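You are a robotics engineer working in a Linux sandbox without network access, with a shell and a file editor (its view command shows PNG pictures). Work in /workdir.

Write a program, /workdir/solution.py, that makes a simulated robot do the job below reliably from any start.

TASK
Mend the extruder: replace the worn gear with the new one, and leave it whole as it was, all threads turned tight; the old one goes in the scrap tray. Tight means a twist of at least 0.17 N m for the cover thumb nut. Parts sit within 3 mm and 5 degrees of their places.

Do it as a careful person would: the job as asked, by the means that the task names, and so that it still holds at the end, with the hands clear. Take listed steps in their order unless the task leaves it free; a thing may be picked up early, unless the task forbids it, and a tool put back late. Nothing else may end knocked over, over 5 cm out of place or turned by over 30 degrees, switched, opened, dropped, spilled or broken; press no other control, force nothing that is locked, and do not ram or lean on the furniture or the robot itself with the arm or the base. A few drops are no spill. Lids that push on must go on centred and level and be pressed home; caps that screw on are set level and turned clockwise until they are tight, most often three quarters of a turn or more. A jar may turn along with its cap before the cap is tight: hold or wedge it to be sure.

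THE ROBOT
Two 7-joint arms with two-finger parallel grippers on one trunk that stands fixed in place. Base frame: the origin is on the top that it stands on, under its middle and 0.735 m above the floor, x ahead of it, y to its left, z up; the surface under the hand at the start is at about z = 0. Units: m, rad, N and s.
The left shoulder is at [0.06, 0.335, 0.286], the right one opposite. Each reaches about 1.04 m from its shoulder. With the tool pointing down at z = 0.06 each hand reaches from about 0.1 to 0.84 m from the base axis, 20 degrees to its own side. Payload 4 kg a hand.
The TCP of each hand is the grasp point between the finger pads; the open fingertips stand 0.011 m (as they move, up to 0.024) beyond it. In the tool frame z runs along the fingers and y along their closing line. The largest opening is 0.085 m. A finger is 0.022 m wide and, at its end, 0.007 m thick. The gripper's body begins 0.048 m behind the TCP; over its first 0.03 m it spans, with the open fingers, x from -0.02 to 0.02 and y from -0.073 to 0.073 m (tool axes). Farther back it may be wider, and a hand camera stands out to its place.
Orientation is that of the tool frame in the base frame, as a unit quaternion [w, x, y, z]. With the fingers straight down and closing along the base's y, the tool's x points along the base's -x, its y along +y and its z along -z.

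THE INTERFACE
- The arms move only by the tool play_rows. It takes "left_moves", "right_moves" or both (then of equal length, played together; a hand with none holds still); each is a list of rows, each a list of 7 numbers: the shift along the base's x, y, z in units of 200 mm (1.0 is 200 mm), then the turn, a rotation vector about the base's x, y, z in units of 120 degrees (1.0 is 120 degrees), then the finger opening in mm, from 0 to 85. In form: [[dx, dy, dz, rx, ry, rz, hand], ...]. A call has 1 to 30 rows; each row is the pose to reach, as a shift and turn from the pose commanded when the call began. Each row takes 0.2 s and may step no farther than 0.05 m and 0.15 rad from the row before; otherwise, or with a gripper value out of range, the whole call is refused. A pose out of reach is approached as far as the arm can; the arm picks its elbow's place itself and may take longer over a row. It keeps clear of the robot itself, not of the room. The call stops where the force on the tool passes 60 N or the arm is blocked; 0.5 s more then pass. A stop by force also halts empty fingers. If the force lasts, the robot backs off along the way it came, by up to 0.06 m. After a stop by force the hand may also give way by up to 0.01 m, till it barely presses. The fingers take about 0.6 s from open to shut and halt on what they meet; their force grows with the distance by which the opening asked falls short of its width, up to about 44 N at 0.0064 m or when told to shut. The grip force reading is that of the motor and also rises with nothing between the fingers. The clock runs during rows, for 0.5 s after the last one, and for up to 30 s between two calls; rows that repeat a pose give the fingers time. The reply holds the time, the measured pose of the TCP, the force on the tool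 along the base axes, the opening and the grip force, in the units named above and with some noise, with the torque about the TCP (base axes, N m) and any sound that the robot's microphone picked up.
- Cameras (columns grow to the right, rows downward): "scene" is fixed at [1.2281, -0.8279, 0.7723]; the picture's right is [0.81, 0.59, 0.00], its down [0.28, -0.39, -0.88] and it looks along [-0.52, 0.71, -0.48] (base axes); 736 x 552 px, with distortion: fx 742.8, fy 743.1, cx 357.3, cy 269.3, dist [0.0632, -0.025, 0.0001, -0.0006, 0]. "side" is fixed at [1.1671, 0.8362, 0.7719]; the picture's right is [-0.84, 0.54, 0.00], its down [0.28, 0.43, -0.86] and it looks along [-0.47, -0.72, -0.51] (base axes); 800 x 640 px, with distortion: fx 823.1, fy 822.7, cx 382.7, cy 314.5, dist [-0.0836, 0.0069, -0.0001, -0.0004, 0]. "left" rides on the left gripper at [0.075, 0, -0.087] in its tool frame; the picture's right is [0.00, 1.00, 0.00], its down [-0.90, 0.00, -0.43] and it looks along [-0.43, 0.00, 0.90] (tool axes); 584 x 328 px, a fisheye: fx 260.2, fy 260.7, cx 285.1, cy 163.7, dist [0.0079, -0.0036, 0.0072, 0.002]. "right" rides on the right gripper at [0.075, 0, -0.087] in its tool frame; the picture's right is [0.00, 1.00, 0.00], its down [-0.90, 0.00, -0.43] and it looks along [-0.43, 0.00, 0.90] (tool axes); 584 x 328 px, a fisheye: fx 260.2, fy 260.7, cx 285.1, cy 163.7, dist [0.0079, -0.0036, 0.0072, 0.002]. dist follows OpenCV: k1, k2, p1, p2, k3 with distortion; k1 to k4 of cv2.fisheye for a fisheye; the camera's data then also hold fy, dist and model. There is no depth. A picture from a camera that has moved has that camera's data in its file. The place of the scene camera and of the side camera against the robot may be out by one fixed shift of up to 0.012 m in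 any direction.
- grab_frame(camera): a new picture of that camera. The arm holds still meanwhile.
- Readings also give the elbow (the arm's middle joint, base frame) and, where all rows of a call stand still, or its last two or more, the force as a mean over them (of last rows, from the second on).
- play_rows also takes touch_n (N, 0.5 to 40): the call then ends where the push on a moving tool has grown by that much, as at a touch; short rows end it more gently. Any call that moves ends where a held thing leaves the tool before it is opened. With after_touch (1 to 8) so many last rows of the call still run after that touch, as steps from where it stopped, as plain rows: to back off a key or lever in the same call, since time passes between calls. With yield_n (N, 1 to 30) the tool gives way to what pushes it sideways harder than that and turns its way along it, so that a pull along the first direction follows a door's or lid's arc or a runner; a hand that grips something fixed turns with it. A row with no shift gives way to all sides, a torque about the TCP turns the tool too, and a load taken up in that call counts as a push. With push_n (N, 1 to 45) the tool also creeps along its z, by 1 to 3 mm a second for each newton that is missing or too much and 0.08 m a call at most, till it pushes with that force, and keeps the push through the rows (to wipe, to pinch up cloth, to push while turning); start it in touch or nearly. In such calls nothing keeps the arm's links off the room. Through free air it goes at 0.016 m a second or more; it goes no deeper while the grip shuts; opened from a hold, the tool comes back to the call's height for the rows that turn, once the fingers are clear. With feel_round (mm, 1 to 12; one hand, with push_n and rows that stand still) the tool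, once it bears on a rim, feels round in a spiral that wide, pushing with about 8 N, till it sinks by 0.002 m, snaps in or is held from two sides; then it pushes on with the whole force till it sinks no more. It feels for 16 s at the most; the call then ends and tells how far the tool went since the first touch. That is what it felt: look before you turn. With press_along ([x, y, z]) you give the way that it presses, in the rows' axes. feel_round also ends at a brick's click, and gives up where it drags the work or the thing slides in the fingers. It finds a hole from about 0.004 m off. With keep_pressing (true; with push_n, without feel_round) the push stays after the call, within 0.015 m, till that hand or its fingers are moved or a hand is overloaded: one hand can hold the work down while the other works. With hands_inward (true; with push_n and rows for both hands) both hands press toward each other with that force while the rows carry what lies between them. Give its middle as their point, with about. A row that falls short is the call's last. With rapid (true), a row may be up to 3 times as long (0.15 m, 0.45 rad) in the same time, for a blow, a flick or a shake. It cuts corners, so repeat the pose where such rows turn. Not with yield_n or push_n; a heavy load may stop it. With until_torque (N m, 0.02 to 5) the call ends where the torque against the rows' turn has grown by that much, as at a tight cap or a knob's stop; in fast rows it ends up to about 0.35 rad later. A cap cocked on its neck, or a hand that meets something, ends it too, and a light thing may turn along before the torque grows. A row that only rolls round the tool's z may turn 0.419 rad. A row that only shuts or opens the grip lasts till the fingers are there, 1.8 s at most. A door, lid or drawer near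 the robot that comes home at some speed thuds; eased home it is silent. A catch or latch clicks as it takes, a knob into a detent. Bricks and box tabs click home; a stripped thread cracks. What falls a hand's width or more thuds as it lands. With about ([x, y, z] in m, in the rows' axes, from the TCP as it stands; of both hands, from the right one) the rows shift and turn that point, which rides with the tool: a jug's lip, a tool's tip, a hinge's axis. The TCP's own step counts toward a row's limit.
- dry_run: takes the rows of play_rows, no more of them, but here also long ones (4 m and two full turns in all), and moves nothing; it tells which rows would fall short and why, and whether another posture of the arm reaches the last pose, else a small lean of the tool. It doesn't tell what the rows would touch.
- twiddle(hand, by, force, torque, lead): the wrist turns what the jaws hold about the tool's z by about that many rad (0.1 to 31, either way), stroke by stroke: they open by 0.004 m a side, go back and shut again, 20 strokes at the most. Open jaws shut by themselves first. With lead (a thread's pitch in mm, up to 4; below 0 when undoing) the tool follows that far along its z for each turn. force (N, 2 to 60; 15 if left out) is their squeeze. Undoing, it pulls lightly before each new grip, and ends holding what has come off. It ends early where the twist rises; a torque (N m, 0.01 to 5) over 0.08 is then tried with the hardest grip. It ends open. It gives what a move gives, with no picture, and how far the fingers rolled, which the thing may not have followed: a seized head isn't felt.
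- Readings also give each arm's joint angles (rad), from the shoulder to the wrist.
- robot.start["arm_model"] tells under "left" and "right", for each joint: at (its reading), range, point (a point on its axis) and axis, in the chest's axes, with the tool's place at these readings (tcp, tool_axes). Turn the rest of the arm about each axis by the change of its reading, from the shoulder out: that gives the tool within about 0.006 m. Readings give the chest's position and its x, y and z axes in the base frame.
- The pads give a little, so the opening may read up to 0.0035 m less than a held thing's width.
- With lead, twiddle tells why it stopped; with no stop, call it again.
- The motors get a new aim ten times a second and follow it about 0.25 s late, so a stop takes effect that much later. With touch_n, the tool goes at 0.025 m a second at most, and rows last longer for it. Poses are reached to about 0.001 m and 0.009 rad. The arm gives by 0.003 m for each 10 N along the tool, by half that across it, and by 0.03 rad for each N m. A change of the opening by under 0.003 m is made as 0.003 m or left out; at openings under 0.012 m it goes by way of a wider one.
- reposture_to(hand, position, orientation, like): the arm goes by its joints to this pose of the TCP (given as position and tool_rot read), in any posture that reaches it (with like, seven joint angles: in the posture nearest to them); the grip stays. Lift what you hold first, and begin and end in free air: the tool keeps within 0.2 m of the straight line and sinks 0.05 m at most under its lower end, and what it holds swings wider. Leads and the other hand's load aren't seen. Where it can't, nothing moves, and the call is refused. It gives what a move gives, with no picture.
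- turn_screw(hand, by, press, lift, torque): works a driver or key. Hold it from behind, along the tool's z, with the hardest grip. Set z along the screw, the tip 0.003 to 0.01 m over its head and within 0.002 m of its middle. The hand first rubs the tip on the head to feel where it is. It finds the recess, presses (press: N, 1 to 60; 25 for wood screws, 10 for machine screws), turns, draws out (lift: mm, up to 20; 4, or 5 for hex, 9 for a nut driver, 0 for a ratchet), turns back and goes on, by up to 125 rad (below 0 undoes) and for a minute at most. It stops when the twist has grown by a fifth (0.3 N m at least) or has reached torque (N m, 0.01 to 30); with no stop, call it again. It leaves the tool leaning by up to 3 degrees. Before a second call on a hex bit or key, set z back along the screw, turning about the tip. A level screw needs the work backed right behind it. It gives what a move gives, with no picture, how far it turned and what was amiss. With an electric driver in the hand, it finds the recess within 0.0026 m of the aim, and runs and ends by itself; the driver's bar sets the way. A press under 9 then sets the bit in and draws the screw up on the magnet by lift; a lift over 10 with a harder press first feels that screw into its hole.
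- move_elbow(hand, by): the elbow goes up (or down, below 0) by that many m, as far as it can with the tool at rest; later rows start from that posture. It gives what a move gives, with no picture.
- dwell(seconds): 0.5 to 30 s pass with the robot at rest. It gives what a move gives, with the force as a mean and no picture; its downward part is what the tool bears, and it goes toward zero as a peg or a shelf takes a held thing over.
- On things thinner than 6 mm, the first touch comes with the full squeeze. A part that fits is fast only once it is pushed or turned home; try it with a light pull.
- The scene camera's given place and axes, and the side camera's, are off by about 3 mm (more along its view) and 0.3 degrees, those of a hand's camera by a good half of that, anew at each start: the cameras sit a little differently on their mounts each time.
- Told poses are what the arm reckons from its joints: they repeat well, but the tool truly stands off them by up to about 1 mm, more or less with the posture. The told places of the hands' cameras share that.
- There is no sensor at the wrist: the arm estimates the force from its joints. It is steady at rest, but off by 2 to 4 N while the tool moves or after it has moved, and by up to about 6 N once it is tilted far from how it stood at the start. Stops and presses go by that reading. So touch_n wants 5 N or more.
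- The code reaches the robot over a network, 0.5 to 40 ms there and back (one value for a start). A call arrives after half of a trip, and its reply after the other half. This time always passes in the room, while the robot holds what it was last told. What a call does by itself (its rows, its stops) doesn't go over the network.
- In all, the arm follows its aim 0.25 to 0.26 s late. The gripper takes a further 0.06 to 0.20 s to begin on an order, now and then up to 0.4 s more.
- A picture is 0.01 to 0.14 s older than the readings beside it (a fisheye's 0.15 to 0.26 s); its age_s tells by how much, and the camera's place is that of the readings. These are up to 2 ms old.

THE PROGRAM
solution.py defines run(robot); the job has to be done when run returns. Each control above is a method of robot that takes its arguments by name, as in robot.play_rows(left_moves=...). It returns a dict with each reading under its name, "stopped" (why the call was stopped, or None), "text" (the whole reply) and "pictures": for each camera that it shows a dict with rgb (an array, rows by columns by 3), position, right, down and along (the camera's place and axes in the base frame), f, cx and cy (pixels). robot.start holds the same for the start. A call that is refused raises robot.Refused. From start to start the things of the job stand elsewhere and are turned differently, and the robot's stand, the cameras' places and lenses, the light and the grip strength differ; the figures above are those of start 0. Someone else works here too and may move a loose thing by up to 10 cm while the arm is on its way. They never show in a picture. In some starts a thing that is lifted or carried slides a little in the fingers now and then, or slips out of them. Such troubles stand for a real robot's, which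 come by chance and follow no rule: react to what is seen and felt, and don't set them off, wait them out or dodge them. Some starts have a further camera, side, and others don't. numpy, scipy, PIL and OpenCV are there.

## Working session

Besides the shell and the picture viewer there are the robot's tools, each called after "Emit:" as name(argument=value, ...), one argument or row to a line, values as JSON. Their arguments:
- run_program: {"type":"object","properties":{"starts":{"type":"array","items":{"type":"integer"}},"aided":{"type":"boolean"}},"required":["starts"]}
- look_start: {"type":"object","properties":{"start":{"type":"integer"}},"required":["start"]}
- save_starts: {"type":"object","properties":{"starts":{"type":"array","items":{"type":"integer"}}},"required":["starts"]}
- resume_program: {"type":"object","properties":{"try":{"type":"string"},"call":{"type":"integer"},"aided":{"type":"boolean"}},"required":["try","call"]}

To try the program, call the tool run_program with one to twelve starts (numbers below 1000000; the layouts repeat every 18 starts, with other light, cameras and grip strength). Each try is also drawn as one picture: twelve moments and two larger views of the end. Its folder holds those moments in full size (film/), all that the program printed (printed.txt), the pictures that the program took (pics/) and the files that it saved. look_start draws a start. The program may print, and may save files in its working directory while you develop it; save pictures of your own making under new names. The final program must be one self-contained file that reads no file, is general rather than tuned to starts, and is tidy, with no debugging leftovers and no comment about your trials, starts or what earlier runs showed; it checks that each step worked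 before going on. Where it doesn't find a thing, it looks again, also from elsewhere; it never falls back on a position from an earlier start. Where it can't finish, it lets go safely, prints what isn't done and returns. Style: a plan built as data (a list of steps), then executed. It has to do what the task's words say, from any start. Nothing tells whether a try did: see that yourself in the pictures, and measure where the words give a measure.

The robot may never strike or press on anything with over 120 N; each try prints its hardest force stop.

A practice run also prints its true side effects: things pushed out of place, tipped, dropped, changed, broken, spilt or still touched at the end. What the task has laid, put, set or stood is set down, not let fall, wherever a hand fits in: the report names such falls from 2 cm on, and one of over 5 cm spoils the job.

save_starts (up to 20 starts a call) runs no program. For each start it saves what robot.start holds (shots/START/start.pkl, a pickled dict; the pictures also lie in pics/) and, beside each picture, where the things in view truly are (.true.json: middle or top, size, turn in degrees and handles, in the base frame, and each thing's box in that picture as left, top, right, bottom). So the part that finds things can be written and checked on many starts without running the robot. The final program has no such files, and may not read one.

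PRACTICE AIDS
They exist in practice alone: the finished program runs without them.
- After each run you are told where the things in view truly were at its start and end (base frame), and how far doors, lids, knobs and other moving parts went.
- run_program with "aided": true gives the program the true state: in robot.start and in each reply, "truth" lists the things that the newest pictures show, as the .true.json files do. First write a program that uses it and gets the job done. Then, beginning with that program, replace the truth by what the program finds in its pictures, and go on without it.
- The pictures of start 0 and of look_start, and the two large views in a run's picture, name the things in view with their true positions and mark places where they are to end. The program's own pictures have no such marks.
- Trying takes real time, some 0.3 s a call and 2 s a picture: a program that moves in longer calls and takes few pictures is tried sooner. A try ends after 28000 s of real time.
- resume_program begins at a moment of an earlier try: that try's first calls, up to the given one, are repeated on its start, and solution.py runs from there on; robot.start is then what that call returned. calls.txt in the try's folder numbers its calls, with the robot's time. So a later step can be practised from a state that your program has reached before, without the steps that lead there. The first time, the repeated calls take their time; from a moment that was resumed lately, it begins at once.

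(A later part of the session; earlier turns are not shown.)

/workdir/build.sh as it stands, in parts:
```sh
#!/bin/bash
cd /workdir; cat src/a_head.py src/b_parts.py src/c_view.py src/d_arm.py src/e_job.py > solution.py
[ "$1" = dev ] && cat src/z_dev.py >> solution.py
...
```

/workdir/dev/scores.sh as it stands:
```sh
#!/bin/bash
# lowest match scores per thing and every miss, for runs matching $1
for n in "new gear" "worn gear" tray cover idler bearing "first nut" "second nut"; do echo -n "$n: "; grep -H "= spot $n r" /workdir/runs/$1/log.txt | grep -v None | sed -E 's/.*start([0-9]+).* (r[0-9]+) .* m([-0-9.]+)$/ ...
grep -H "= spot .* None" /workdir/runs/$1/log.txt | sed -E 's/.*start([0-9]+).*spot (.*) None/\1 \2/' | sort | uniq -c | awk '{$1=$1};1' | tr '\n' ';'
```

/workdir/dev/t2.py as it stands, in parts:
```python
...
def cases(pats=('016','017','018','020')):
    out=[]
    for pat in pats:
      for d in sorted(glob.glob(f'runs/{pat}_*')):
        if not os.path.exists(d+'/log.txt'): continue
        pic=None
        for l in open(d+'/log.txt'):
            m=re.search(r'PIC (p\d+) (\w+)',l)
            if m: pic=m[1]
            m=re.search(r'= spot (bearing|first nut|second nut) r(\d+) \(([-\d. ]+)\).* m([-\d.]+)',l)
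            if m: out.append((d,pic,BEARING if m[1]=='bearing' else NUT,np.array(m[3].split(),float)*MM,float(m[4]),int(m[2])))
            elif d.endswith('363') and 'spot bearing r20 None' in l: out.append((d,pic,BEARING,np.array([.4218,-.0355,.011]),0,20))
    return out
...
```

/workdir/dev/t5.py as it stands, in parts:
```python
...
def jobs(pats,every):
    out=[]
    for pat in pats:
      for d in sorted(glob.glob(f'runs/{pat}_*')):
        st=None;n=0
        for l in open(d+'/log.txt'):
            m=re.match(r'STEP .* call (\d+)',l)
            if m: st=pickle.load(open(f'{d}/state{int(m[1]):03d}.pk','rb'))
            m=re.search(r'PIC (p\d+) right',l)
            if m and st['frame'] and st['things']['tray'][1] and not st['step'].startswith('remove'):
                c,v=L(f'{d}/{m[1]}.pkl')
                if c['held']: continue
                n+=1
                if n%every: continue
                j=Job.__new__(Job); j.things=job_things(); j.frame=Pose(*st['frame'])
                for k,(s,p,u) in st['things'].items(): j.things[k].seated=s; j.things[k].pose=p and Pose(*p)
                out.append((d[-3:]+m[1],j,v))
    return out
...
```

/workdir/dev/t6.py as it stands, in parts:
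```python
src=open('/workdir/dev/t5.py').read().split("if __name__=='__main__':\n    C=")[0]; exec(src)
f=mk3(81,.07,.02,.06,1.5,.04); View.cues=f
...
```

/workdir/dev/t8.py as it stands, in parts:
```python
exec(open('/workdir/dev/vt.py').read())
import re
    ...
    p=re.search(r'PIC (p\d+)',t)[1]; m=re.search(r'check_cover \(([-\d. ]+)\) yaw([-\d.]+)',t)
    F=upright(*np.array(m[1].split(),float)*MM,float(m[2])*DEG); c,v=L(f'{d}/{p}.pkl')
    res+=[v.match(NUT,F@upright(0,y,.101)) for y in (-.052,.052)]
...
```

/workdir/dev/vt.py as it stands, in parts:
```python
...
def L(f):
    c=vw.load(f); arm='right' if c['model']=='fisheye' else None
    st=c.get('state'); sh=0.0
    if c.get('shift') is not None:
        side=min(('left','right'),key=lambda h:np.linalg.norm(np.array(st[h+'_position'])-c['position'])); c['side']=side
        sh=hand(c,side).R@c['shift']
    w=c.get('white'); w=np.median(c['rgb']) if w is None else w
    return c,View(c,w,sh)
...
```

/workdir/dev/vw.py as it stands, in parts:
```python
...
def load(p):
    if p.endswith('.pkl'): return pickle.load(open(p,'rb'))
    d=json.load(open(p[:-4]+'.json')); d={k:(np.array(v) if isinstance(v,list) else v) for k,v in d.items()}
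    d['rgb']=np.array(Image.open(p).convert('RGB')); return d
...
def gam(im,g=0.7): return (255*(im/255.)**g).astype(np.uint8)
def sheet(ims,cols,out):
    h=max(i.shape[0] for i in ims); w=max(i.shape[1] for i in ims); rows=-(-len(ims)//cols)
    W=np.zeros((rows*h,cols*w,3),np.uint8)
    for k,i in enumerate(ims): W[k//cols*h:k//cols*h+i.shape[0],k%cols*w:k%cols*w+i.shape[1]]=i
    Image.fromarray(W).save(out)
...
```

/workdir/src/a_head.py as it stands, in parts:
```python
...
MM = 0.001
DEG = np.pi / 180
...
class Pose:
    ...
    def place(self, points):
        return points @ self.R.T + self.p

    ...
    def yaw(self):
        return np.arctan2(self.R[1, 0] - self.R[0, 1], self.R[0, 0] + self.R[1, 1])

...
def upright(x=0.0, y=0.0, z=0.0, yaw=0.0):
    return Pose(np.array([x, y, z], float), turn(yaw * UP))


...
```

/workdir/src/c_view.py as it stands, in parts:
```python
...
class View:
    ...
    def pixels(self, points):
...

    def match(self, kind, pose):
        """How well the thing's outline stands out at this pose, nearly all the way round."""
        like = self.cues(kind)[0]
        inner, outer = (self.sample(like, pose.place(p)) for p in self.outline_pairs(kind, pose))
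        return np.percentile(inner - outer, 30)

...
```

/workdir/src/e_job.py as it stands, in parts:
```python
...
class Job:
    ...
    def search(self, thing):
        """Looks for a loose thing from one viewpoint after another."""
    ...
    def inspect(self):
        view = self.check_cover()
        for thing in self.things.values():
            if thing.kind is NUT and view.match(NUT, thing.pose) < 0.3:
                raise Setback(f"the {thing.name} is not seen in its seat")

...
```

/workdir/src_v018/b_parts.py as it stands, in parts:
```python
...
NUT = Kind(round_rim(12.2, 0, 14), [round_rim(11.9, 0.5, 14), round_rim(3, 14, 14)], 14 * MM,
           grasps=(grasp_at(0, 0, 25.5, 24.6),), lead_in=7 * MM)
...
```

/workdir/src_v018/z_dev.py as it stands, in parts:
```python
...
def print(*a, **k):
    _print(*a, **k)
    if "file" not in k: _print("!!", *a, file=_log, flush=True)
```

View /workdir/v/a.png

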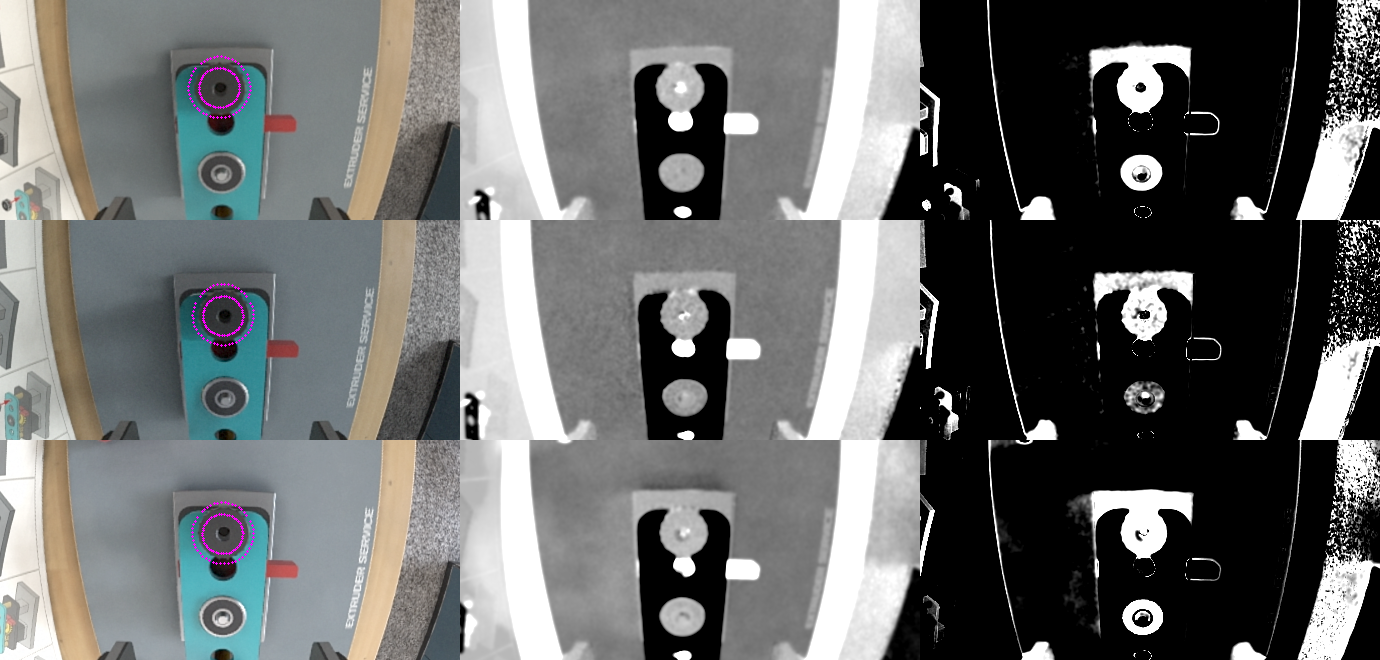

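```bash
cd /workdir; grep -c 'STEP inspect' runs/016_*/log.txt | tr '\n' ' '; python3 - <<'E'
def sub(f,a,b):
    s=open(f).read(); assert s.count(a)==1,(f,a,s.count(a)); open(f,'w').write(s.replace(a,b))
sub('src/c_view.py','''    def match(self, kind, pose):
        """How well the thing's outline stands out at this pose, nearly all the way round."""
''','''    def match(self, kind, pose, share=0.7):
        """How well the thing's outline stands out at this pose, over that share of its length."""
''')
sub('src/c_view.py','return np.percentile(inner - outer, 30)','return np.quantile(inner - outer, 1 - share)')
sub('src/e_job.py','view.match(NUT, thing.pose) < 0.3','view.match(NUT, thing.pose, share=0.5) < 0.3')
E
./build.sh dev
```

```text
runs/016_start12/log.txt:0 runs/016_start14/log.txt:0 runs/016_start15/log.txt:0 runs/016_start16/log.txt:0 runs/016_start17/log.txt:0 runs/016_start2/log.txt:0 runs/016_start4/log.txt:0 runs/016_start6/log.txt:0 1298 solution.py
```

Emit:
run_program(
  starts=[367,368,369,370,371,373,1001,1002,1003,1004,1005,1006],
)

```text
start 367: the program ran to its end; ended at 827 s after 474 calls; force stops 0; side effects: none; picture: runs/021_start367/film.png
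truly, at the start (base frame, m): new gear middle [0.467, 0.041, 0.024], turned 147.0 degrees; idler arm middle [0.58, -0.049, 0.086], turned 90.0 degrees; shaft bearing middle [0.57, -0.07, 0.099], turned 90.0 degrees; gear cover middle [0.57, -0.07, 0.098], turned 90.0 degrees; cover thumb nut middle [0.57, -0.122, 0.108], turned 90.0 degrees; cover thumb nut middle [0.57, -0.018, 0.108], turned 90.0 degrees; worn gear middle [0.57, -0.07, 0.082], turned 90.0 degrees; extruder scrap top [0.645, 0.155, 0.015], turned 90.0 degrees; leaflet middle [0.271, -0.087, 0.133], turned 90.0 degrees; extruder body middle [0.57, -0.07, 0.059], turned 90.0 degrees; extruder service board middle [0.57, -0.07, 0.011], turned 90.0 degrees; scrap tray middle [0.645, 0.155, 0.023], turned 90.0 degrees
truly, at the end (base frame, m): new gear middle [0.57, -0.07, 0.082], turned 145.0 degrees; idler arm middle [0.579, -0.049, 0.086], turned 90.0 degrees; shaft bearing middle [0.569, -0.07, 0.099], turned 89.0 degrees; gear cover middle [0.57, -0.07, 0.098], turned 90.0 degrees; cover thumb nut middle [0.57, -0.122, 0.108], turned 65.0 degrees; cover thumb nut middle [0.569, -0.018, 0.108], turned 110.0 degrees; worn gear middle [0.65, 0.153, 0.028], turned 36.0 degrees; extruder scrap top [0.645, 0.155, 0.015], turned 90.0 degrees; leaflet middle [0.271, -0.087, 0.133], turned 90.0 degrees; scrap tray middle [0.645, 0.155, 0.023], turned 90.0 degrees
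The extruder is whole again with its new gear, and the worn gear is in the tray.

start 368: the program ran to its end; ended at 817 s after 476 calls; force stops 0; side effects: none; picture: runs/021_start368/film.png
truly, at the start (base frame, m): new gear middle [0.462, -0.01, 0.024], turned 147.0 degrees; idler arm middle [0.58, -0.099, 0.086], turned 90.0 degrees; shaft bearing middle [0.57, -0.12, 0.099], turned 90.0 degrees; gear cover middle [0.57, -0.12, 0.098], turned 90.0 degrees; cover thumb nut middle [0.57, -0.172, 0.108], turned 90.0 degrees; cover thumb nut middle [0.57, -0.068, 0.108], turned 90.0 degrees; worn gear middle [0.57, -0.12, 0.082], turned 90.0 degrees; extruder scrap top [0.645, 0.105, 0.015], turned 90.0 degrees; leaflet middle [0.275, -0.099, 0.133], turned 88.0 degrees; extruder body middle [0.57, -0.12, 0.059], turned 90.0 degrees; extruder service board middle [0.57, -0.12, 0.011], turned 90.0 degrees
truly, at the end (base frame, m): new gear middle [0.571, -0.12, 0.082], turned 144.0 degrees; idler arm middle [0.581, -0.099, 0.086], turned 90.0 degrees; shaft bearing middle [0.572, -0.12, 0.099], turned 90.0 degrees; gear cover middle [0.572, -0.12, 0.098], turned 90.0 degrees; cover thumb nut middle [0.572, -0.172, 0.108], turned 87.0 degrees; cover thumb nut middle [0.571, -0.068, 0.108], turned 105.0 degrees; worn gear middle [0.647, 0.103, 0.028], turned 141.0 degrees; extruder scrap top [0.645, 0.105, 0.015], turned 90.0 degrees; leaflet middle [0.275, -0.099, 0.133], turned 88.0 degrees; extruder body middle [0.571, -0.12, 0.059], turned 90.0 degrees; extruder service board middle [0.57, -0.12, 0.011], turned 90.0 degrees
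The extruder is whole again with its new gear, and the worn gear is in the tray.

start 369: the program ran to its end; ended at 846 s after 499 calls; force stops 0; side effects: none; picture: runs/021_start369/film.png
truly, at the start (base frame, m): new gear middle [0.476, -0.088, 0.024], turned -36.0 degrees; idler arm middle [0.58, -0.049, 0.086], turned 90.0 degrees; shaft bearing middle [0.57, -0.07, 0.099], turned 90.0 degrees; gear cover middle [0.57, -0.07, 0.098], turned 90.0 degrees; cover thumb nut middle [0.57, -0.122, 0.108], turned 90.0 degrees; cover thumb nut middle [0.57, -0.018, 0.108], turned 90.0 degrees; worn gear middle [0.57, -0.07, 0.082], turned 90.0 degrees; extruder scrap top [0.545, 0.126, 0.015], turned 149.0 degrees; scrap tray middle [0.545, 0.126, 0.023], turned 149.0 degrees; leaflet middle [0.261, -0.091, 0.133], turned 92.0 degrees; extruder body middle [0.57, -0.07, 0.059], turned 90.0 degrees; extruder service board middle [0.57, -0.07, 0.011], turned 90.0 degrees
truly, at the end (base frame, m): new gear middle [0.567, -0.072, 0.082], turned -36.0 degrees; idler arm middle [0.576, -0.051, 0.086], turned 91.0 degrees; shaft bearing middle [0.567, -0.072, 0.099], turned 83.0 degrees; gear cover middle [0.567, -0.072, 0.098], turned 90.0 degrees; cover thumb nut middle [0.568, -0.124, 0.108], turned 90.0 degrees; cover thumb nut middle [0.567, -0.02, 0.108], turned 109.0 degrees; worn gear middle [0.545, 0.128, 0.028], turned 96.0 degrees; extruder scrap top [0.545, 0.126, 0.015], turned 149.0 degrees; leaflet middle [0.261, -0.091, 0.133], turned 92.0 degrees; scrap tray middle [0.545, 0.126, 0.023], turned 149.0 degrees
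The extruder is whole again with its new gear, and the worn gear is in the tray.

start 370: the program ran to its end; ended at 865 s after 479 calls; force stops 0; side effects: none; picture: runs/021_start370/film.png
truly, at the start (base frame, m): new gear middle [0.462, -0.02, 0.024], turned -156.0 degrees; idler arm middle [0.58, -0.099, 0.086], turned 90.0 degrees; shaft bearing middle [0.57, -0.12, 0.099], turned 90.0 degrees; gear cover middle [0.57, -0.12, 0.098], turned 90.0 degrees; cover thumb nut middle [0.57, -0.172, 0.108], turned 90.0 degrees; cover thumb nut middle [0.57, -0.068, 0.108], turned 90.0 degrees; worn gear middle [0.57, -0.12, 0.082], turned 90.0 degrees; extruder scrap top [0.573, 0.082, 0.015], turned 106.0 degrees; scrap tray middle [0.573, 0.082, 0.023], turned 106.0 degrees; leaflet middle [0.296, -0.137, 0.133], turned 90.0 degrees; extruder body middle [0.57, -0.12, 0.059], turned 90.0 degrees; extruder service board middle [0.57, -0.12, 0.011], turned 90.0 degrees
truly, at the end (base frame, m): new gear middle [0.572, -0.118, 0.082], turned -162.0 degrees; idler arm middle [0.581, -0.098, 0.086], turned 90.0 degrees; shaft bearing middle [0.571, -0.119, 0.099], turned 90.0 degrees; gear cover middle [0.572, -0.119, 0.098], turned 89.0 degrees; cover thumb nut middle [0.571, -0.17, 0.108], turned 89.0 degrees; cover thumb nut middle [0.572, -0.066, 0.108], turned 102.0 degrees; worn gear middle [0.573, 0.083, 0.028], turned 53.0 degrees; extruder scrap top [0.573, 0.083, 0.015], turned 106.0 degrees; leaflet middle [0.296, -0.137, 0.133], turned 90.0 degrees; extruder body middle [0.571, -0.118, 0.059], turned 89.0 degrees; extruder service board middle [0.57, -0.119, 0.011], turned 90.0 degrees
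The extruder is whole again with its new gear, and the worn gear is in the tray.

start 371: the program ran to its end; ended at 837 s after 471 calls; force stops 0; side effects: none; picture: runs/021_start371/film.png
truly, at the start (base frame, m): new gear middle [0.47, -0.12, 0.024], turned 94.0 degrees; idler arm middle [0.58, -0.049, 0.086], turned 90.0 degrees; shaft bearing middle [0.57, -0.07, 0.099], turned 90.0 degrees; gear cover middle [0.57, -0.07, 0.098], turned 90.0 degrees; cover thumb nut middle [0.57, -0.122, 0.108], turned 90.0 degrees; cover thumb nut middle [0.57, -0.018, 0.108], turned 90.0 degrees; worn gear middle [0.57, -0.07, 0.082], turned 90.0 degrees; extruder scrap top [0.542, 0.114, 0.015], turned -118.0 degrees; scrap tray middle [0.542, 0.114, 0.023], turned -118.0 degrees; leaflet middle [0.266, -0.084, 0.133], turned 90.0 degrees; extruder body middle [0.57, -0.07, 0.059], turned 90.0 degrees; extruder service board middle [0.57, -0.07, 0.011], turned 90.0 degrees
truly, at the end (base frame, m): new gear middle [0.569, -0.071, 0.082], turned 90.0 degrees; idler arm middle [0.579, -0.049, 0.086], turned 90.0 degrees; shaft bearing middle [0.569, -0.071, 0.099], turned 90.0 degrees; gear cover middle [0.57, -0.07, 0.098], turned 90.0 degrees; cover thumb nut middle [0.569, -0.122, 0.108], turned 85.0 degrees; cover thumb nut middle [0.57, -0.018, 0.108], turned 110.0 degrees; worn gear middle [0.542, 0.115, 0.028], turned 116.0 degrees; extruder scrap top [0.542, 0.114, 0.015], turned -118.0 degrees; leaflet middle [0.266, -0.084, 0.133], turned 90.0 degrees; scrap tray middle [0.542, 0.114, 0.023], turned -118.0 degrees
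The extruder is whole again with its new gear, and the worn gear is in the tray.

start 373: the program ran to its end; ended at 793 s after 461 calls; force stops 0; side effects: none; picture: runs/021_start373/film.png
truly, at the start (base frame, m): new gear middle [0.466, -0.094, 0.024], turned 60.0 degrees; idler arm middle [0.58, -0.049, 0.086], turned 90.0 degrees; shaft bearing middle [0.57, -0.07, 0.099], turned 90.0 degrees; gear cover middle [0.57, -0.07, 0.098], turned 90.0 degrees; cover thumb nut middle [0.57, -0.122, 0.108], turned 90.0 degrees; cover thumb nut middle [0.57, -0.018, 0.108], turned 90.0 degrees; worn gear middle [0.57, -0.07, 0.082], turned 90.0 degrees; extruder scrap top [0.473, 0.095, 0.015], turned -152.0 degrees; scrap tray middle [0.473, 0.095, 0.023], turned -152.0 degrees; extruder body middle [0.57, -0.07, 0.059], turned 90.0 degrees; leaflet middle [0.269, -0.09, 0.133], turned 97.0 degrees; extruder service board middle [0.57, -0.07, 0.011], turned 90.0 degrees
truly, at the end (base frame, m): new gear middle [0.57, -0.069, 0.082], turned 55.0 degrees; idler arm middle [0.58, -0.049, 0.086], turned 90.0 degrees; shaft bearing middle [0.57, -0.07, 0.099], turned 61.0 degrees; gear cover middle [0.57, -0.07, 0.098], turned 90.0 degrees; cover thumb nut middle [0.57, -0.122, 0.108], turned 77.0 degrees; cover thumb nut middle [0.57, -0.018, 0.108], turned 112.0 degrees; worn gear middle [0.473, 0.097, 0.028], turned 83.0 degrees; extruder scrap top [0.473, 0.095, 0.015], turned -152.0 degrees; leaflet middle [0.269, -0.09, 0.133], turned 97.0 degrees; scrap tray middle [0.473, 0.095, 0.023], turned -152.0 degrees
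The extruder is whole again with its new gear, and the worn gear is in the tray.

start 1001: the program ran to its end; ended at 883 s after 488 calls; force stops 0; side effects: none; picture: runs/021_start1001/film.png
truly, at the start (base frame, m): new gear middle [0.47, -0.12, 0.024], turned 94.0 degrees; idler arm middle [0.579, -0.049, 0.086], turned 90.0 degrees; shaft bearing middle [0.57, -0.07, 0.099], turned 90.0 degrees; gear cover middle [0.57, -0.07, 0.098], turned 90.0 degrees; cover thumb nut middle [0.57, -0.122, 0.108], turned 90.0 degrees; cover thumb nut middle [0.57, -0.018, 0.108], turned 90.0 degrees; worn gear middle [0.57, -0.07, 0.082], turned 90.0 degrees; extruder scrap top [0.542, 0.114, 0.015], turned -118.0 degrees; leaflet middle [0.266, -0.084, 0.133], turned 90.0 degrees; extruder body middle [0.57, -0.07, 0.059], turned 90.0 degrees; scrap tray middle [0.542, 0.114, 0.023], turned -118.0 degrees; extruder service board middle [0.57, -0.07, 0.011], turned 90.0 degrees
truly, at the end (base frame, m): new gear middle [0.57, -0.072, 0.082], turned 38.0 degrees; idler arm middle [0.579, -0.039, 0.086], turned -89.0 degrees; shaft bearing middle [0.57, -0.072, 0.099], turned 92.0 degrees; gear cover middle [0.57, -0.072, 0.098], turned 91.0 degrees; cover thumb nut middle [0.571, -0.124, 0.108], turned 78.0 degrees; cover thumb nut middle [0.569, -0.02, 0.108], turned 100.0 degrees; worn gear middle [0.542, 0.114, 0.028], turned 115.0 degrees; extruder scrap top [0.542, 0.113, 0.015], turned -118.0 degrees; leaflet middle [0.266, -0.084, 0.133], turned 90.0 degrees; scrap tray middle [0.542, 0.113, 0.023], turned -118.0 degrees
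remove idler: the right hand met something on its way
remove idler: the idler slipped out of the fingers
The extruder is whole again with its new gear, and the worn gear is in the tray.

start 1002: the program ran to its end; ended at 787 s after 466 calls; force stops 0; side effects: none; picture: runs/021_start1002/film.png
truly, at the start (base frame, m): new gear middle [0.431, -0.26, 0.024], turned -127.0 degrees; idler arm middle [0.53, -0.149, 0.086], turned 90.0 degrees; shaft bearing middle [0.52, -0.17, 0.099], turned 90.0 degrees; gear cover middle [0.52, -0.17, 0.098], turned 90.0 degrees; cover thumb nut middle [0.52, -0.222, 0.108], turned 90.0 degrees; cover thumb nut middle [0.52, -0.118, 0.108], turned 90.0 degrees; worn gear middle [0.52, -0.17, 0.082], turned 90.0 degrees; extruder scrap top [0.595, 0.055, 0.015], turned 90.0 degrees; leaflet middle [0.242, -0.174, 0.133], turned 93.0 degrees; scrap tray middle [0.595, 0.055, 0.023], turned 90.0 degrees; extruder body middle [0.52, -0.17, 0.059], turned 90.0 degrees; extruder service board middle [0.52, -0.17, 0.011], turned 90.0 degrees
truly, at the end (base frame, m): new gear middle [0.519, -0.169, 0.082], turned -126.0 degrees; idler arm middle [0.529, -0.149, 0.086], turned 90.0 degrees; shaft bearing middle [0.519, -0.169, 0.099], turned 89.0 degrees; gear cover middle [0.52, -0.17, 0.098], turned 90.0 degrees; cover thumb nut middle [0.519, -0.221, 0.108], turned 91.0 degrees; cover thumb nut middle [0.519, -0.117, 0.108], turned 114.0 degrees; worn gear middle [0.595, 0.056, 0.028], turned 144.0 degrees; extruder scrap top [0.595, 0.055, 0.015], turned 90.0 degrees; leaflet middle [0.242, -0.174, 0.133], turned 93.0 degrees; extruder body middle [0.519, -0.169, 0.059], turned 90.0 degrees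; extruder service board middle [0.521, -0.17, 0.011], turned 90.0 degrees
The extruder is whole again with its new gear, and the worn gear is in the tray.

start 1003: the program ran to its end; ended at 793 s after 454 calls; force stops 0; side effects: none; picture: runs/021_start1003/film.png
truly, at the start (base frame, m): new gear middle [0.466, -0.094, 0.024], turned 60.0 degrees; idler arm middle [0.58, -0.049, 0.086], turned 90.0 degrees; shaft bearing middle [0.57, -0.07, 0.099], turned 90.0 degrees; gear cover middle [0.57, -0.07, 0.098], turned 90.0 degrees; cover thumb nut middle [0.57, -0.122, 0.108], turned 90.0 degrees; cover thumb nut middle [0.57, -0.018, 0.108], turned 90.0 degrees; worn gear middle [0.57, -0.07, 0.082], turned 90.0 degrees; extruder scrap top [0.473, 0.095, 0.015], turned -152.0 degrees; scrap tray middle [0.473, 0.095, 0.023], turned -152.0 degrees; leaflet middle [0.269, -0.09, 0.133], turned 97.0 degrees; extruder body middle [0.57, -0.07, 0.059], turned 90.0 degrees; extruder service board middle [0.57, -0.07, 0.011], turned 90.0 degrees
truly, at the end (base frame, m): new gear middle [0.569, -0.07, 0.082], turned 72.0 degrees; idler arm middle [0.579, -0.049, 0.086], turned 90.0 degrees; shaft bearing middle [0.569, -0.07, 0.099], turned 89.0 degrees; gear cover middle [0.569, -0.069, 0.098], turned 89.0 degrees; cover thumb nut middle [0.568, -0.122, 0.108], turned 82.0 degrees; cover thumb nut middle [0.569, -0.018, 0.108], turned 106.0 degrees; worn gear middle [0.474, 0.097, 0.028], turned 82.0 degrees; extruder scrap top [0.473, 0.095, 0.015], turned -152.0 degrees; leaflet middle [0.269, -0.09, 0.133], turned 97.0 degrees; scrap tray middle [0.473, 0.095, 0.023], turned -152.0 degrees
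The extruder is whole again with its new gear, and the worn gear is in the tray.

start 1004: the program ran to its end; ended at 849 s after 496 calls; force stops 0; side effects: none; picture: runs/021_start1004/film.png
truly, at the start (base frame, m): new gear middle [0.408, 0.058, 0.024], turned -172.0 degrees; idler arm middle [0.529, 0.001, 0.086], turned 90.0 degrees; shaft bearing middle [0.52, -0.02, 0.099], turned 90.0 degrees; gear cover middle [0.52, -0.02, 0.098], turned 90.0 degrees; cover thumb nut middle [0.52, -0.072, 0.108], turned 90.0 degrees; cover thumb nut middle [0.52, 0.032, 0.108], turned 90.0 degrees; worn gear middle [0.52, -0.02, 0.082], turned 90.0 degrees; extruder scrap top [0.595, 0.205, 0.015], turned 90.0 degrees; extruder body middle [0.52, -0.02, 0.059], turned 90.0 degrees; leaflet middle [0.228, -0.036, 0.133], turned 83.0 degrees; scrap tray middle [0.595, 0.205, 0.023], turned 90.0 degrees; extruder service board middle [0.52, -0.02, 0.011], turned 90.0 degrees
truly, at the end (base frame, m): new gear middle [0.52, -0.021, 0.082], turned -179.0 degrees; idler arm middle [0.53, 0.0, 0.086], turned 90.0 degrees; shaft bearing middle [0.52, -0.021, 0.099], turned 102.0 degrees; gear cover middle [0.52, -0.021, 0.098], turned 90.0 degrees; cover thumb nut middle [0.52, -0.073, 0.108], turned 86.0 degrees; cover thumb nut middle [0.52, 0.031, 0.108], turned 109.0 degrees; worn gear middle [0.598, 0.205, 0.028], turned 29.0 degrees; extruder scrap top [0.595, 0.205, 0.015], turned 90.0 degrees; scrap tray middle [0.595, 0.205, 0.023], turned 90.0 degrees
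The extruder is whole again with its new gear, and the worn gear is in the tray.

start 1005: the program ran to its end; ended at 848 s after 479 calls; force stops 0; side effects: none; picture: runs/021_start1005/film.png
truly, at the start (base frame, m): new gear middle [0.675, -0.061, 0.024], turned -37.0 degrees; idler arm middle [0.58, -0.049, 0.086], turned 90.0 degrees; shaft bearing middle [0.57, -0.07, 0.099], turned 90.0 degrees; gear cover middle [0.57, -0.07, 0.098], turned 90.0 degrees; cover thumb nut middle [0.57, -0.122, 0.108], turned 90.0 degrees; cover thumb nut middle [0.57, -0.018, 0.108], turned 90.0 degrees; worn gear middle [0.57, -0.07, 0.082], turned 90.0 degrees; extruder scrap top [0.645, 0.155, 0.015], turned 90.0 degrees; leaflet middle [0.264, -0.079, 0.133], turned 89.0 degrees; extruder body middle [0.57, -0.07, 0.059], turned 90.0 degrees; extruder service board middle [0.57, -0.07, 0.011], turned 90.0 degrees; scrap tray middle [0.645, 0.155, 0.023], turned 90.0 degrees
truly, at the end (base frame, m): new gear middle [0.569, -0.07, 0.082], turned -37.0 degrees; idler arm middle [0.579, -0.049, 0.086], turned 89.0 degrees; shaft bearing middle [0.568, -0.07, 0.099], turned 88.0 degrees; gear cover middle [0.569, -0.07, 0.098], turned 89.0 degrees; cover thumb nut middle [0.568, -0.122, 0.108], turned 78.0 degrees; cover thumb nut middle [0.569, -0.018, 0.108], turned 92.0 degrees; worn gear middle [0.649, 0.155, 0.028], turned 161.0 degrees; extruder scrap top [0.645, 0.155, 0.015], turned 90.0 degrees; leaflet middle [0.264, -0.079, 0.133], turned 89.0 degrees; scrap tray middle [0.645, 0.155, 0.023], turned 90.0 degrees
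The extruder is whole again with its new gear, and the worn gear is in the tray.

start 1006: the program ran to its end; ended at 850 s after 485 calls; force stops 0; side effects: none; picture: runs/021_start1006/film.png
truly, at the start (base frame, m): new gear middle [0.672, -0.093, 0.024], turned 132.0 degrees; idler arm middle [0.58, -0.049, 0.086], turned 90.0 degrees; shaft bearing middle [0.57, -0.07, 0.099], turned 90.0 degrees; gear cover middle [0.57, -0.07, 0.098], turned 90.0 degrees; cover thumb nut middle [0.57, -0.122, 0.108], turned 90.0 degrees; cover thumb nut middle [0.57, -0.018, 0.108], turned 90.0 degrees; worn gear middle [0.57, -0.07, 0.082], turned 90.0 degrees; extruder scrap top [0.645, 0.084, 0.015], turned 174.0 degrees; leaflet middle [0.27, -0.043, 0.133], turned 95.0 degrees; extruder body middle [0.57, -0.07, 0.059], turned 90.0 degrees; extruder service board middle [0.57, -0.07, 0.011], turned 90.0 degrees; scrap tray middle [0.645, 0.084, 0.023], turned 174.0 degrees
truly, at the end (base frame, m): new gear middle [0.573, -0.073, 0.082], turned 125.0 degrees; idler arm middle [0.583, -0.053, 0.086], turned 89.0 degrees; shaft bearing middle [0.573, -0.073, 0.099], turned 89.0 degrees; gear cover middle [0.572, -0.074, 0.098], turned 88.0 degrees; cover thumb nut middle [0.572, -0.125, 0.108], turned 75.0 degrees; cover thumb nut middle [0.574, -0.021, 0.108], turned 61.0 degrees; worn gear middle [0.645, 0.082, 0.028], turned 88.0 degrees; extruder scrap top [0.645, 0.083, 0.015], turned 174.0 degrees; leaflet middle [0.27, -0.043, 0.133], turned 95.0 degrees
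The extruder is whole again with its new gear, and the worn gear is in the tray.
```

```bash
cd /workdir; grep -n '!!\|^STEP' runs/021_start1001/log.txt | tr '\n' ';' | cut -c1-700; echo; dev/lg 021_start1001 192 216 260; dev/scores.sh '021_*'
```

```text
1:STEP spread arms call 0;5:STEP find extruder call 3;20:STEP search new gear call 16;26:STEP search tray call 20;29:STEP remove first nut call 21;109:STEP check cover call 88;115:STEP remove second nut call 92;196:STEP check cover call 160;202:STEP remove cover call 164;220:STEP remove bearing call 177;240:STEP remove idler call 192;251:!! remove idler: the right hand met something on its way;254:!! remove idler: the idler slipped out of the fingers;259:STEP scrap worn gear call 204;288:STEP install new gear call 226;327:STEP install idler call 253;355:STEP install bearing call 274;378:STEP install cover call 290;405:STEP start thread first nut call 309;439:STEP tighten first nut call 334;4

  #192 PIC p017 right
    = spot bearing r20 (673.8 -88.4 11.0) yaw-0.0 m1.08
STEP remove idler call 192
  #193 r glide  (673.3 -89.0 168.2) yaw-90.0 F(2 1 -1) Tz0.03 o=42.0/0 w=1.17 ez=0.52 
  #194 r glide  (580.2 -45.4 167.9) yaw-90.2 F(2 1 -1) Tz-0.01 o=85.2/0 w=1.03 ez=0.58 
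  #195 r glide  (580.0 -45.7 125.8) yaw-90.2 F(2 1 -0) Tz-0.02 o=85.2/0 w=1.02 ez=0.57 
  #196 r feel_down {8} (579.9 -45.6 96.8) yaw-90.2 F(3 2 2) Tz0.10 o=85.2/0 w=1.02 ez=0.56 
    = feel_down short 0.3
  #197 r set_jaws<close_on  (580.3 -45.4 97.2) yaw-90.2 F(2 1 2) Tz0.05 o=72.8/36 w=1.02 ez=0.56 
  #198 r take_seated {20} (580.4 -45.8 116.8) yaw-90.2 F(3 1 -4) Tz-0.09 o=72.8/36 w=1.02 ez=0.57 
  #199 r glide  (580.3 -45.4 167.9) yaw-90.2 F(2 2 -0) Tz0.08 o=72.8/36 w=1.02 ez=0.58 
    = free_place (-14.0 -184.0 11.0) yaw0.0
  #200 r glide  (565.9 -255.1 168.6) yaw-90.2 F(4 3 -0) Tz-0.04 o=62.0/0 w=1.38 ez=0.63 ['heard: thud', 'row 7: the held thing left the tool
!! remove idler: the right hand met something on its way
    = free_place (-4.0 -184.0 11.0) yaw0.0
  #201 r glide  (576.4 -255.4 167.9) yaw-90.2 F(1 2 -1) Tz-0.08 o=0.0/28 w=1.38 ez=0.63 
!! remove idler: the idler slipped out of the fingers
  #202 r set_jaws<recover  (576.4 -255.3 167.8) yaw-90.2 F(1 2 -1) Tz-0.08 o=30.0/0 w=1.38 ez=0.63 
  #203 r glide  (567.2 -275.6 200.1) yaw-90.2 F(3 2 -3) Tz-0.07 o=30.0/0 w=1.42 ez=0.64 
  #204 PIC p018 right
    = spot idler r330 (553.8 -235.0 11.0) yaw3.5 m1.00
STEP scrap worn gear call 204
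  #205 r glide  (570.1 -70.8 168.0) yaw-90.2 F(1 0 1) Tz0.01 o=30.0/0 w=1.04 ez=0.60 
  #206 r glide  (570.7 -72.0 133.0) yaw-90.2 F(2 1 -0) Tz0.05 o=30.0/0 w=1.04 ez=0.59 
  #207 r feel_down {8} (570.3 -71.7 102.8) yaw-90.2 F(2 2 1) Tz0.13 o=30.0/0 w=1.03 ez=0.58 
    = feel_down short -0.7
  #208 r set_jaws<close_on  (570.6 -71.6 103.0) yaw-90.2 F(1 2 2) Tz0.11 o=16.0/36 w=1.03 ez=0.58 
  #209 r take_seated {20} (570.8 -72.1 145.7) yaw-90.2 F(2 1 -1) Tz-0.06 o=16.0/35 w=1.05 ez=0.59 
  #210 r glide  (570.8 -71.7 168.7) yaw-90.2 F(3 2 -2) Tz0.00 o=16.0/36 w=1.05 ez=0.60 
  #211 r glide  (545.1 78.3 189.8) yaw-90.2 F(3 1 -2) Tz-0.01 o=16.0/36 w=0.83 ez=0.55 
  #212 PIC p019 right
    = spot tray r20 (542.3 113.8 11.0) yaw62.1 m1.00
  #213 r glide  (542.6 93.4 188.8) yaw-89.8 F(2 1 -1) Tz0.02 o=16.0/36 w=0.82 ez=0.54 
  #214 PIC p020 right
    = spot tray r20 (542.0 113.6 11.0) yaw62.2 m1.00
  #215 r glide  (542.6 113.8 167.4) yaw-63.8 tilt0.5 F(2 1 0) Tz0.01 o=16.0/36 w=1.22 ez=0.52 
  #216 r glide  (542.0 113.5 89.1) yaw-63.9 F(2 2 -1) Tz0.03 o=16.0/36 w=1.20 ez=0.50 
new gear: 0.78@1003r330 0.91@369r330 0.98@1003r20 1.00@1001r110 1.00@1001r20 1.00@1001r20 
worn gear: 1.00@1001r20 1.00@1002r20 1.00@1003r20 1.00@1004r20 1.00@1004r20 1.00@1004r20 
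tray: 1.00@1001r20 1.00@1001r20 1.00@1001r20 1.00@1001r330 1.00@1002r20 1.00@1002r20 
cover: 1.00@1001r20 1.00@1001r20 1.00@1002r20 1.00@1002r20 1.00@1003r20 1.00@1003r20 
idler: 1.00@1001r20 1.00@1001r330 1.00@1002r20 1.00@1002r20 1.00@1003r20 1.00@1003r20 
bearing: 0.63@368r20 0.78@368r330 0.84@1002r20 0.92@370r20 0.96@370r20 0.97@1006r20 
first nut: 1.08@1003r20 1.12@1003r20 1.17@368r20 1.18@368r20 1.38@1004r20 1.39@1004r20 
second nut: 1.12@368r20 1.13@368r20 1.17@373r20 1.20@373r20 1.34@1004r20 1.35@1004r20 
1 1001 new gear r20;1 1003 new gear r330;1 368 bearing r110;1 368 bearing r20;1 370 idler r20;1 373 bearing r20;
```

```bash
cd /workdir; dev/lg 021_start1001 253 274 150 | grep -v glide; python3 dev/vw.py v/a.png 2 1.25 0,0,584,328 runs/021_start1001/p018.pkl $(awk '/STEP install idler/{f=1} /STEP install bearing/{f=0} f&&/PIC/{print "runs/021_start1001/"$4".pkl"}' runs/021_start1001/log.txt | head -7)
```

```text
  #253 PIC p030 right
STEP install idler call 253
    = best_grasp 0 (563.3 -234.5 27.5) yaw93.5 room 18
  #254 r roll<travel  (570.3 -92.1 167.5) yaw107.2 F(1 2 0) Tz0.05 o=85.2/0 w=-1.12 ez=0.53 
  #257 PIC p031 right
    = spot idler r20 (554.3 -234.8 11.0) yaw3.8 m1.00
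  #259 r feel_down {7} (563.8 -234.3 27.4) yaw93.7 F(2 1 1) Tz-0.01 o=85.2/0 w=-0.90 ez=0.48 
    = feel_down short -0.1
  #260 r set_jaws<close_on  (563.8 -234.3 27.5) yaw93.7 F(2 0 0) Tz-0.01 o=73.2/36 w=-0.90 ez=0.48 
  #262 PIC p032 right
    = grip_seen idler depth0 (0.1 9.3 -16.5) yaw-90.2 tilt3.1
  #265 PIC p033 right
    = grip_seen idler depth0 (0.1 9.6 -16.5) yaw-90.4 tilt4.3
  #267 PIC p034 right
  #268 r feel_down {8} (580.3 -43.2 97.0) yaw90.2 tilt4.1 F(2 2 2) Tz-0.05 o=73.2/36 w=-1.54 ez=0.46 ['row 12: TOUCH']
    = feel_down short 0.5
  #269 r set_jaws<let_go  (580.6 -43.9 96.7) yaw90.2 tilt4.1 F(2 2 -0) Tz-0.14 o=84.8/0 w=-1.53 ez=0.46 
  #270 r install  (580.4 -44.8 132.2) yaw90.2 tilt4.1 F(2 2 -1) Tz-0.03 o=84.8/0 w=-1.55 ez=0.48 
  #272 r roll<travel  (581.1 -44.9 169.1) yaw-88.4 F(2 2 -2) Tz-0.04 o=85.2/0 w=0.57 ez=0.50 
  #274 PIC p035 right
STEP install bearing call 274
    = best_grasp 0 (673.8 -88.4 35.5) yaw-90.0 room 19
```

View /workdir/v/a.png

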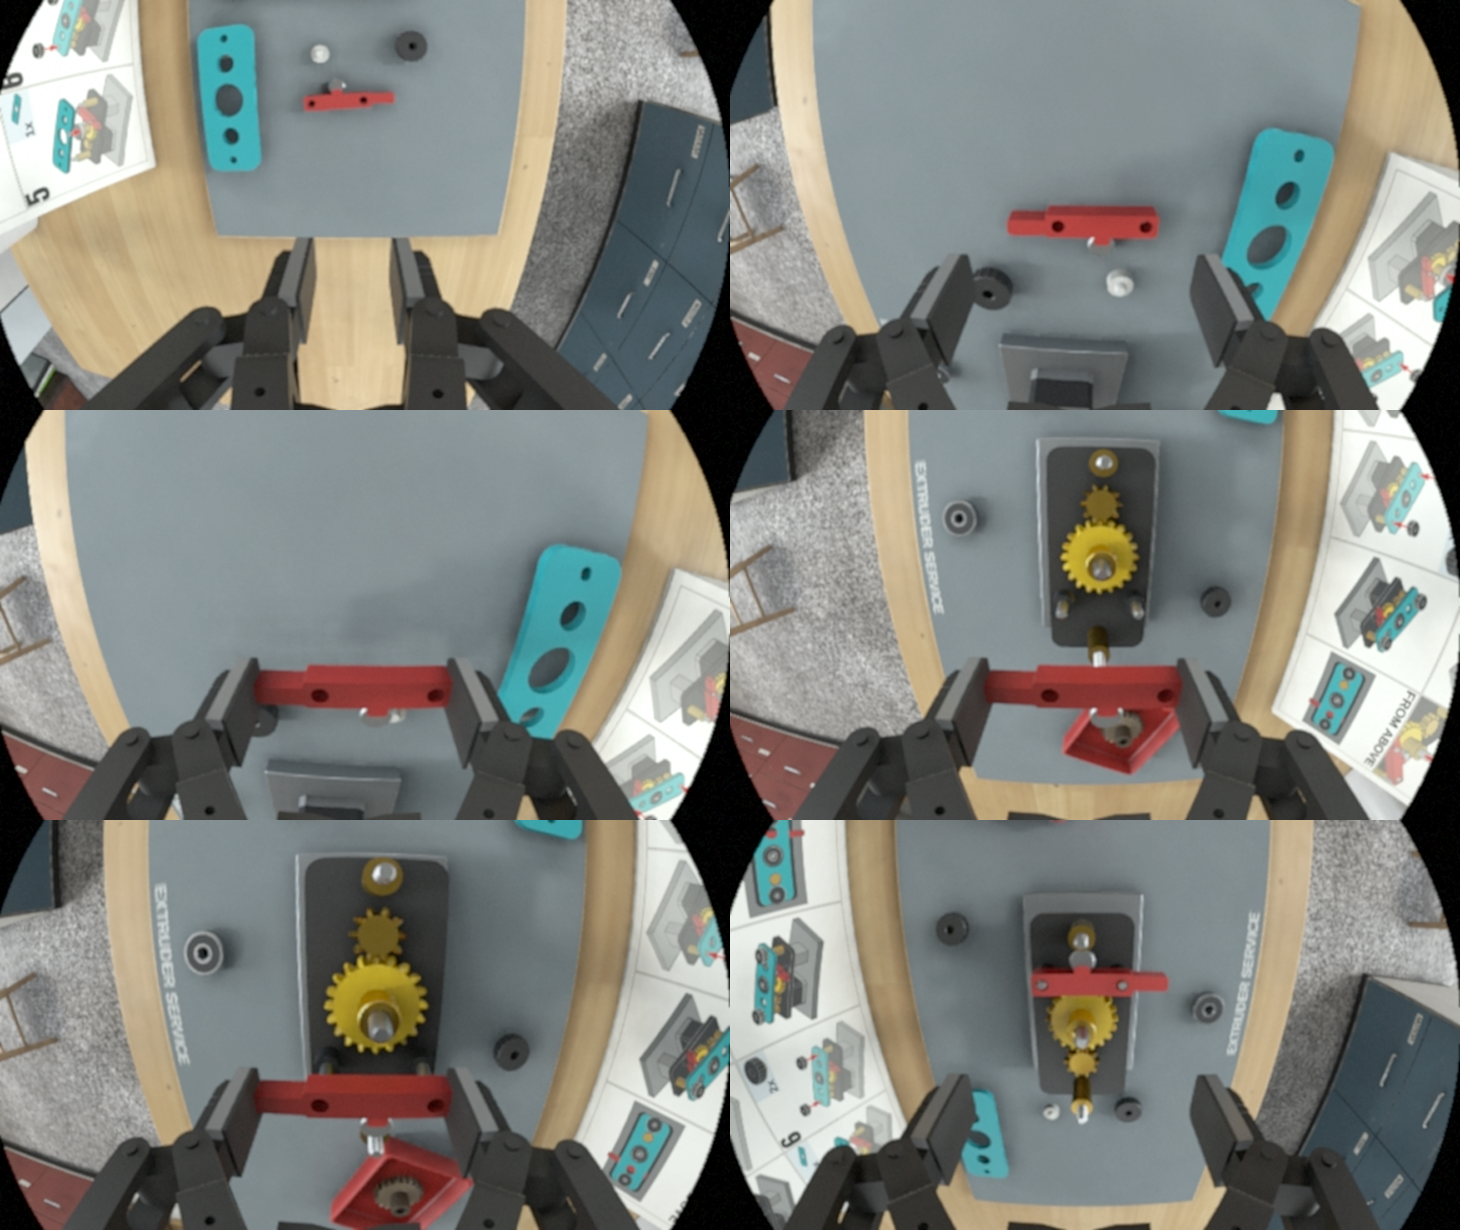

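```bash
cd /workdir; cat > dev/t9.py <<'E'
exec(open('/workdir/dev/vt.py').read())
import re,os
def spots(name,pats):
    out=[]
    for pat in pats:
      for d in sorted(glob.glob(f'runs/{pat}_*')):
        for l in open(d+'/log.txt'):
            m=re.search(r'PIC (p\d+) (\w+)',l)
            if m: pic=m[1]; cam=m[2]
            m=re.search(r'= spot (%s) r(\d+) \(([-\d. ]+)\) yaw([-\d.]+)'%name,l)
            if m and cam in('left','right'): out.append((d,pic,upright(*np.array(m[3].split(),float)*MM,float(m[4])*DEG),int(m[2])))
    return out
if __name__=='__main__':
    S=spots('idler',('020','021')); ims=[]
    for d,p,P,r in S[::4][:12]:
        c,v=L(f'{d}/{p}.pkl'); u,w=v.pixels(P.place(np.array([0,0,.005]))); x0,y0=int(u-40),int(w-40); box=np.s_[y0:y0+80,x0:x0+80]
        R=lambda im: cv2.resize(im,None,fx=3,fy=3,interpolation=cv2.INTER_CUBIC)
        g=lambda a: np.repeat((np.clip(a,0,1)*255).astype(np.uint8)[...,None],3,-1)
        b=np.log(v.rgb[...,2]+.05); b=cv2.GaussianBlur(b,(0,0),1)
        rough=np.hypot(*np.gradient(b))
        ims+=[R(vw.gam(c['rgb'][box])),R(g(rough[box]*10))]
    vw.sheet(ims,6,'v/a.png')
E
python3 dev/t9.py; python3 - <<'E'
import json
for t in json.load(open('/workdir/start0/pics/000_scene.true.json')) if __import__('os').path.exists('/workdir/start0/pics/000_scene.true.json') else []: print(t)
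E
ls shots | head -3; python3 -c "
import json,glob
f=sorted(glob.glob('/workdir/shots/*/pics/*scene.true.json'))[0]; d=json.load(open(f)); d=d if isinstance(d,list) else list(d.values())[0]
for t in d: print(t.get('name'),t.get('size'),t.get('foot_top_z'))"
```

```text
0
1
10Traceback (most recent call last):
  File "<string>", line 4, in <module>
    for t in d: print(t.get('name'),t.get('size'),t.get('foot_top_z'))
             ^
TypeError: 'float' object is not iterable
```

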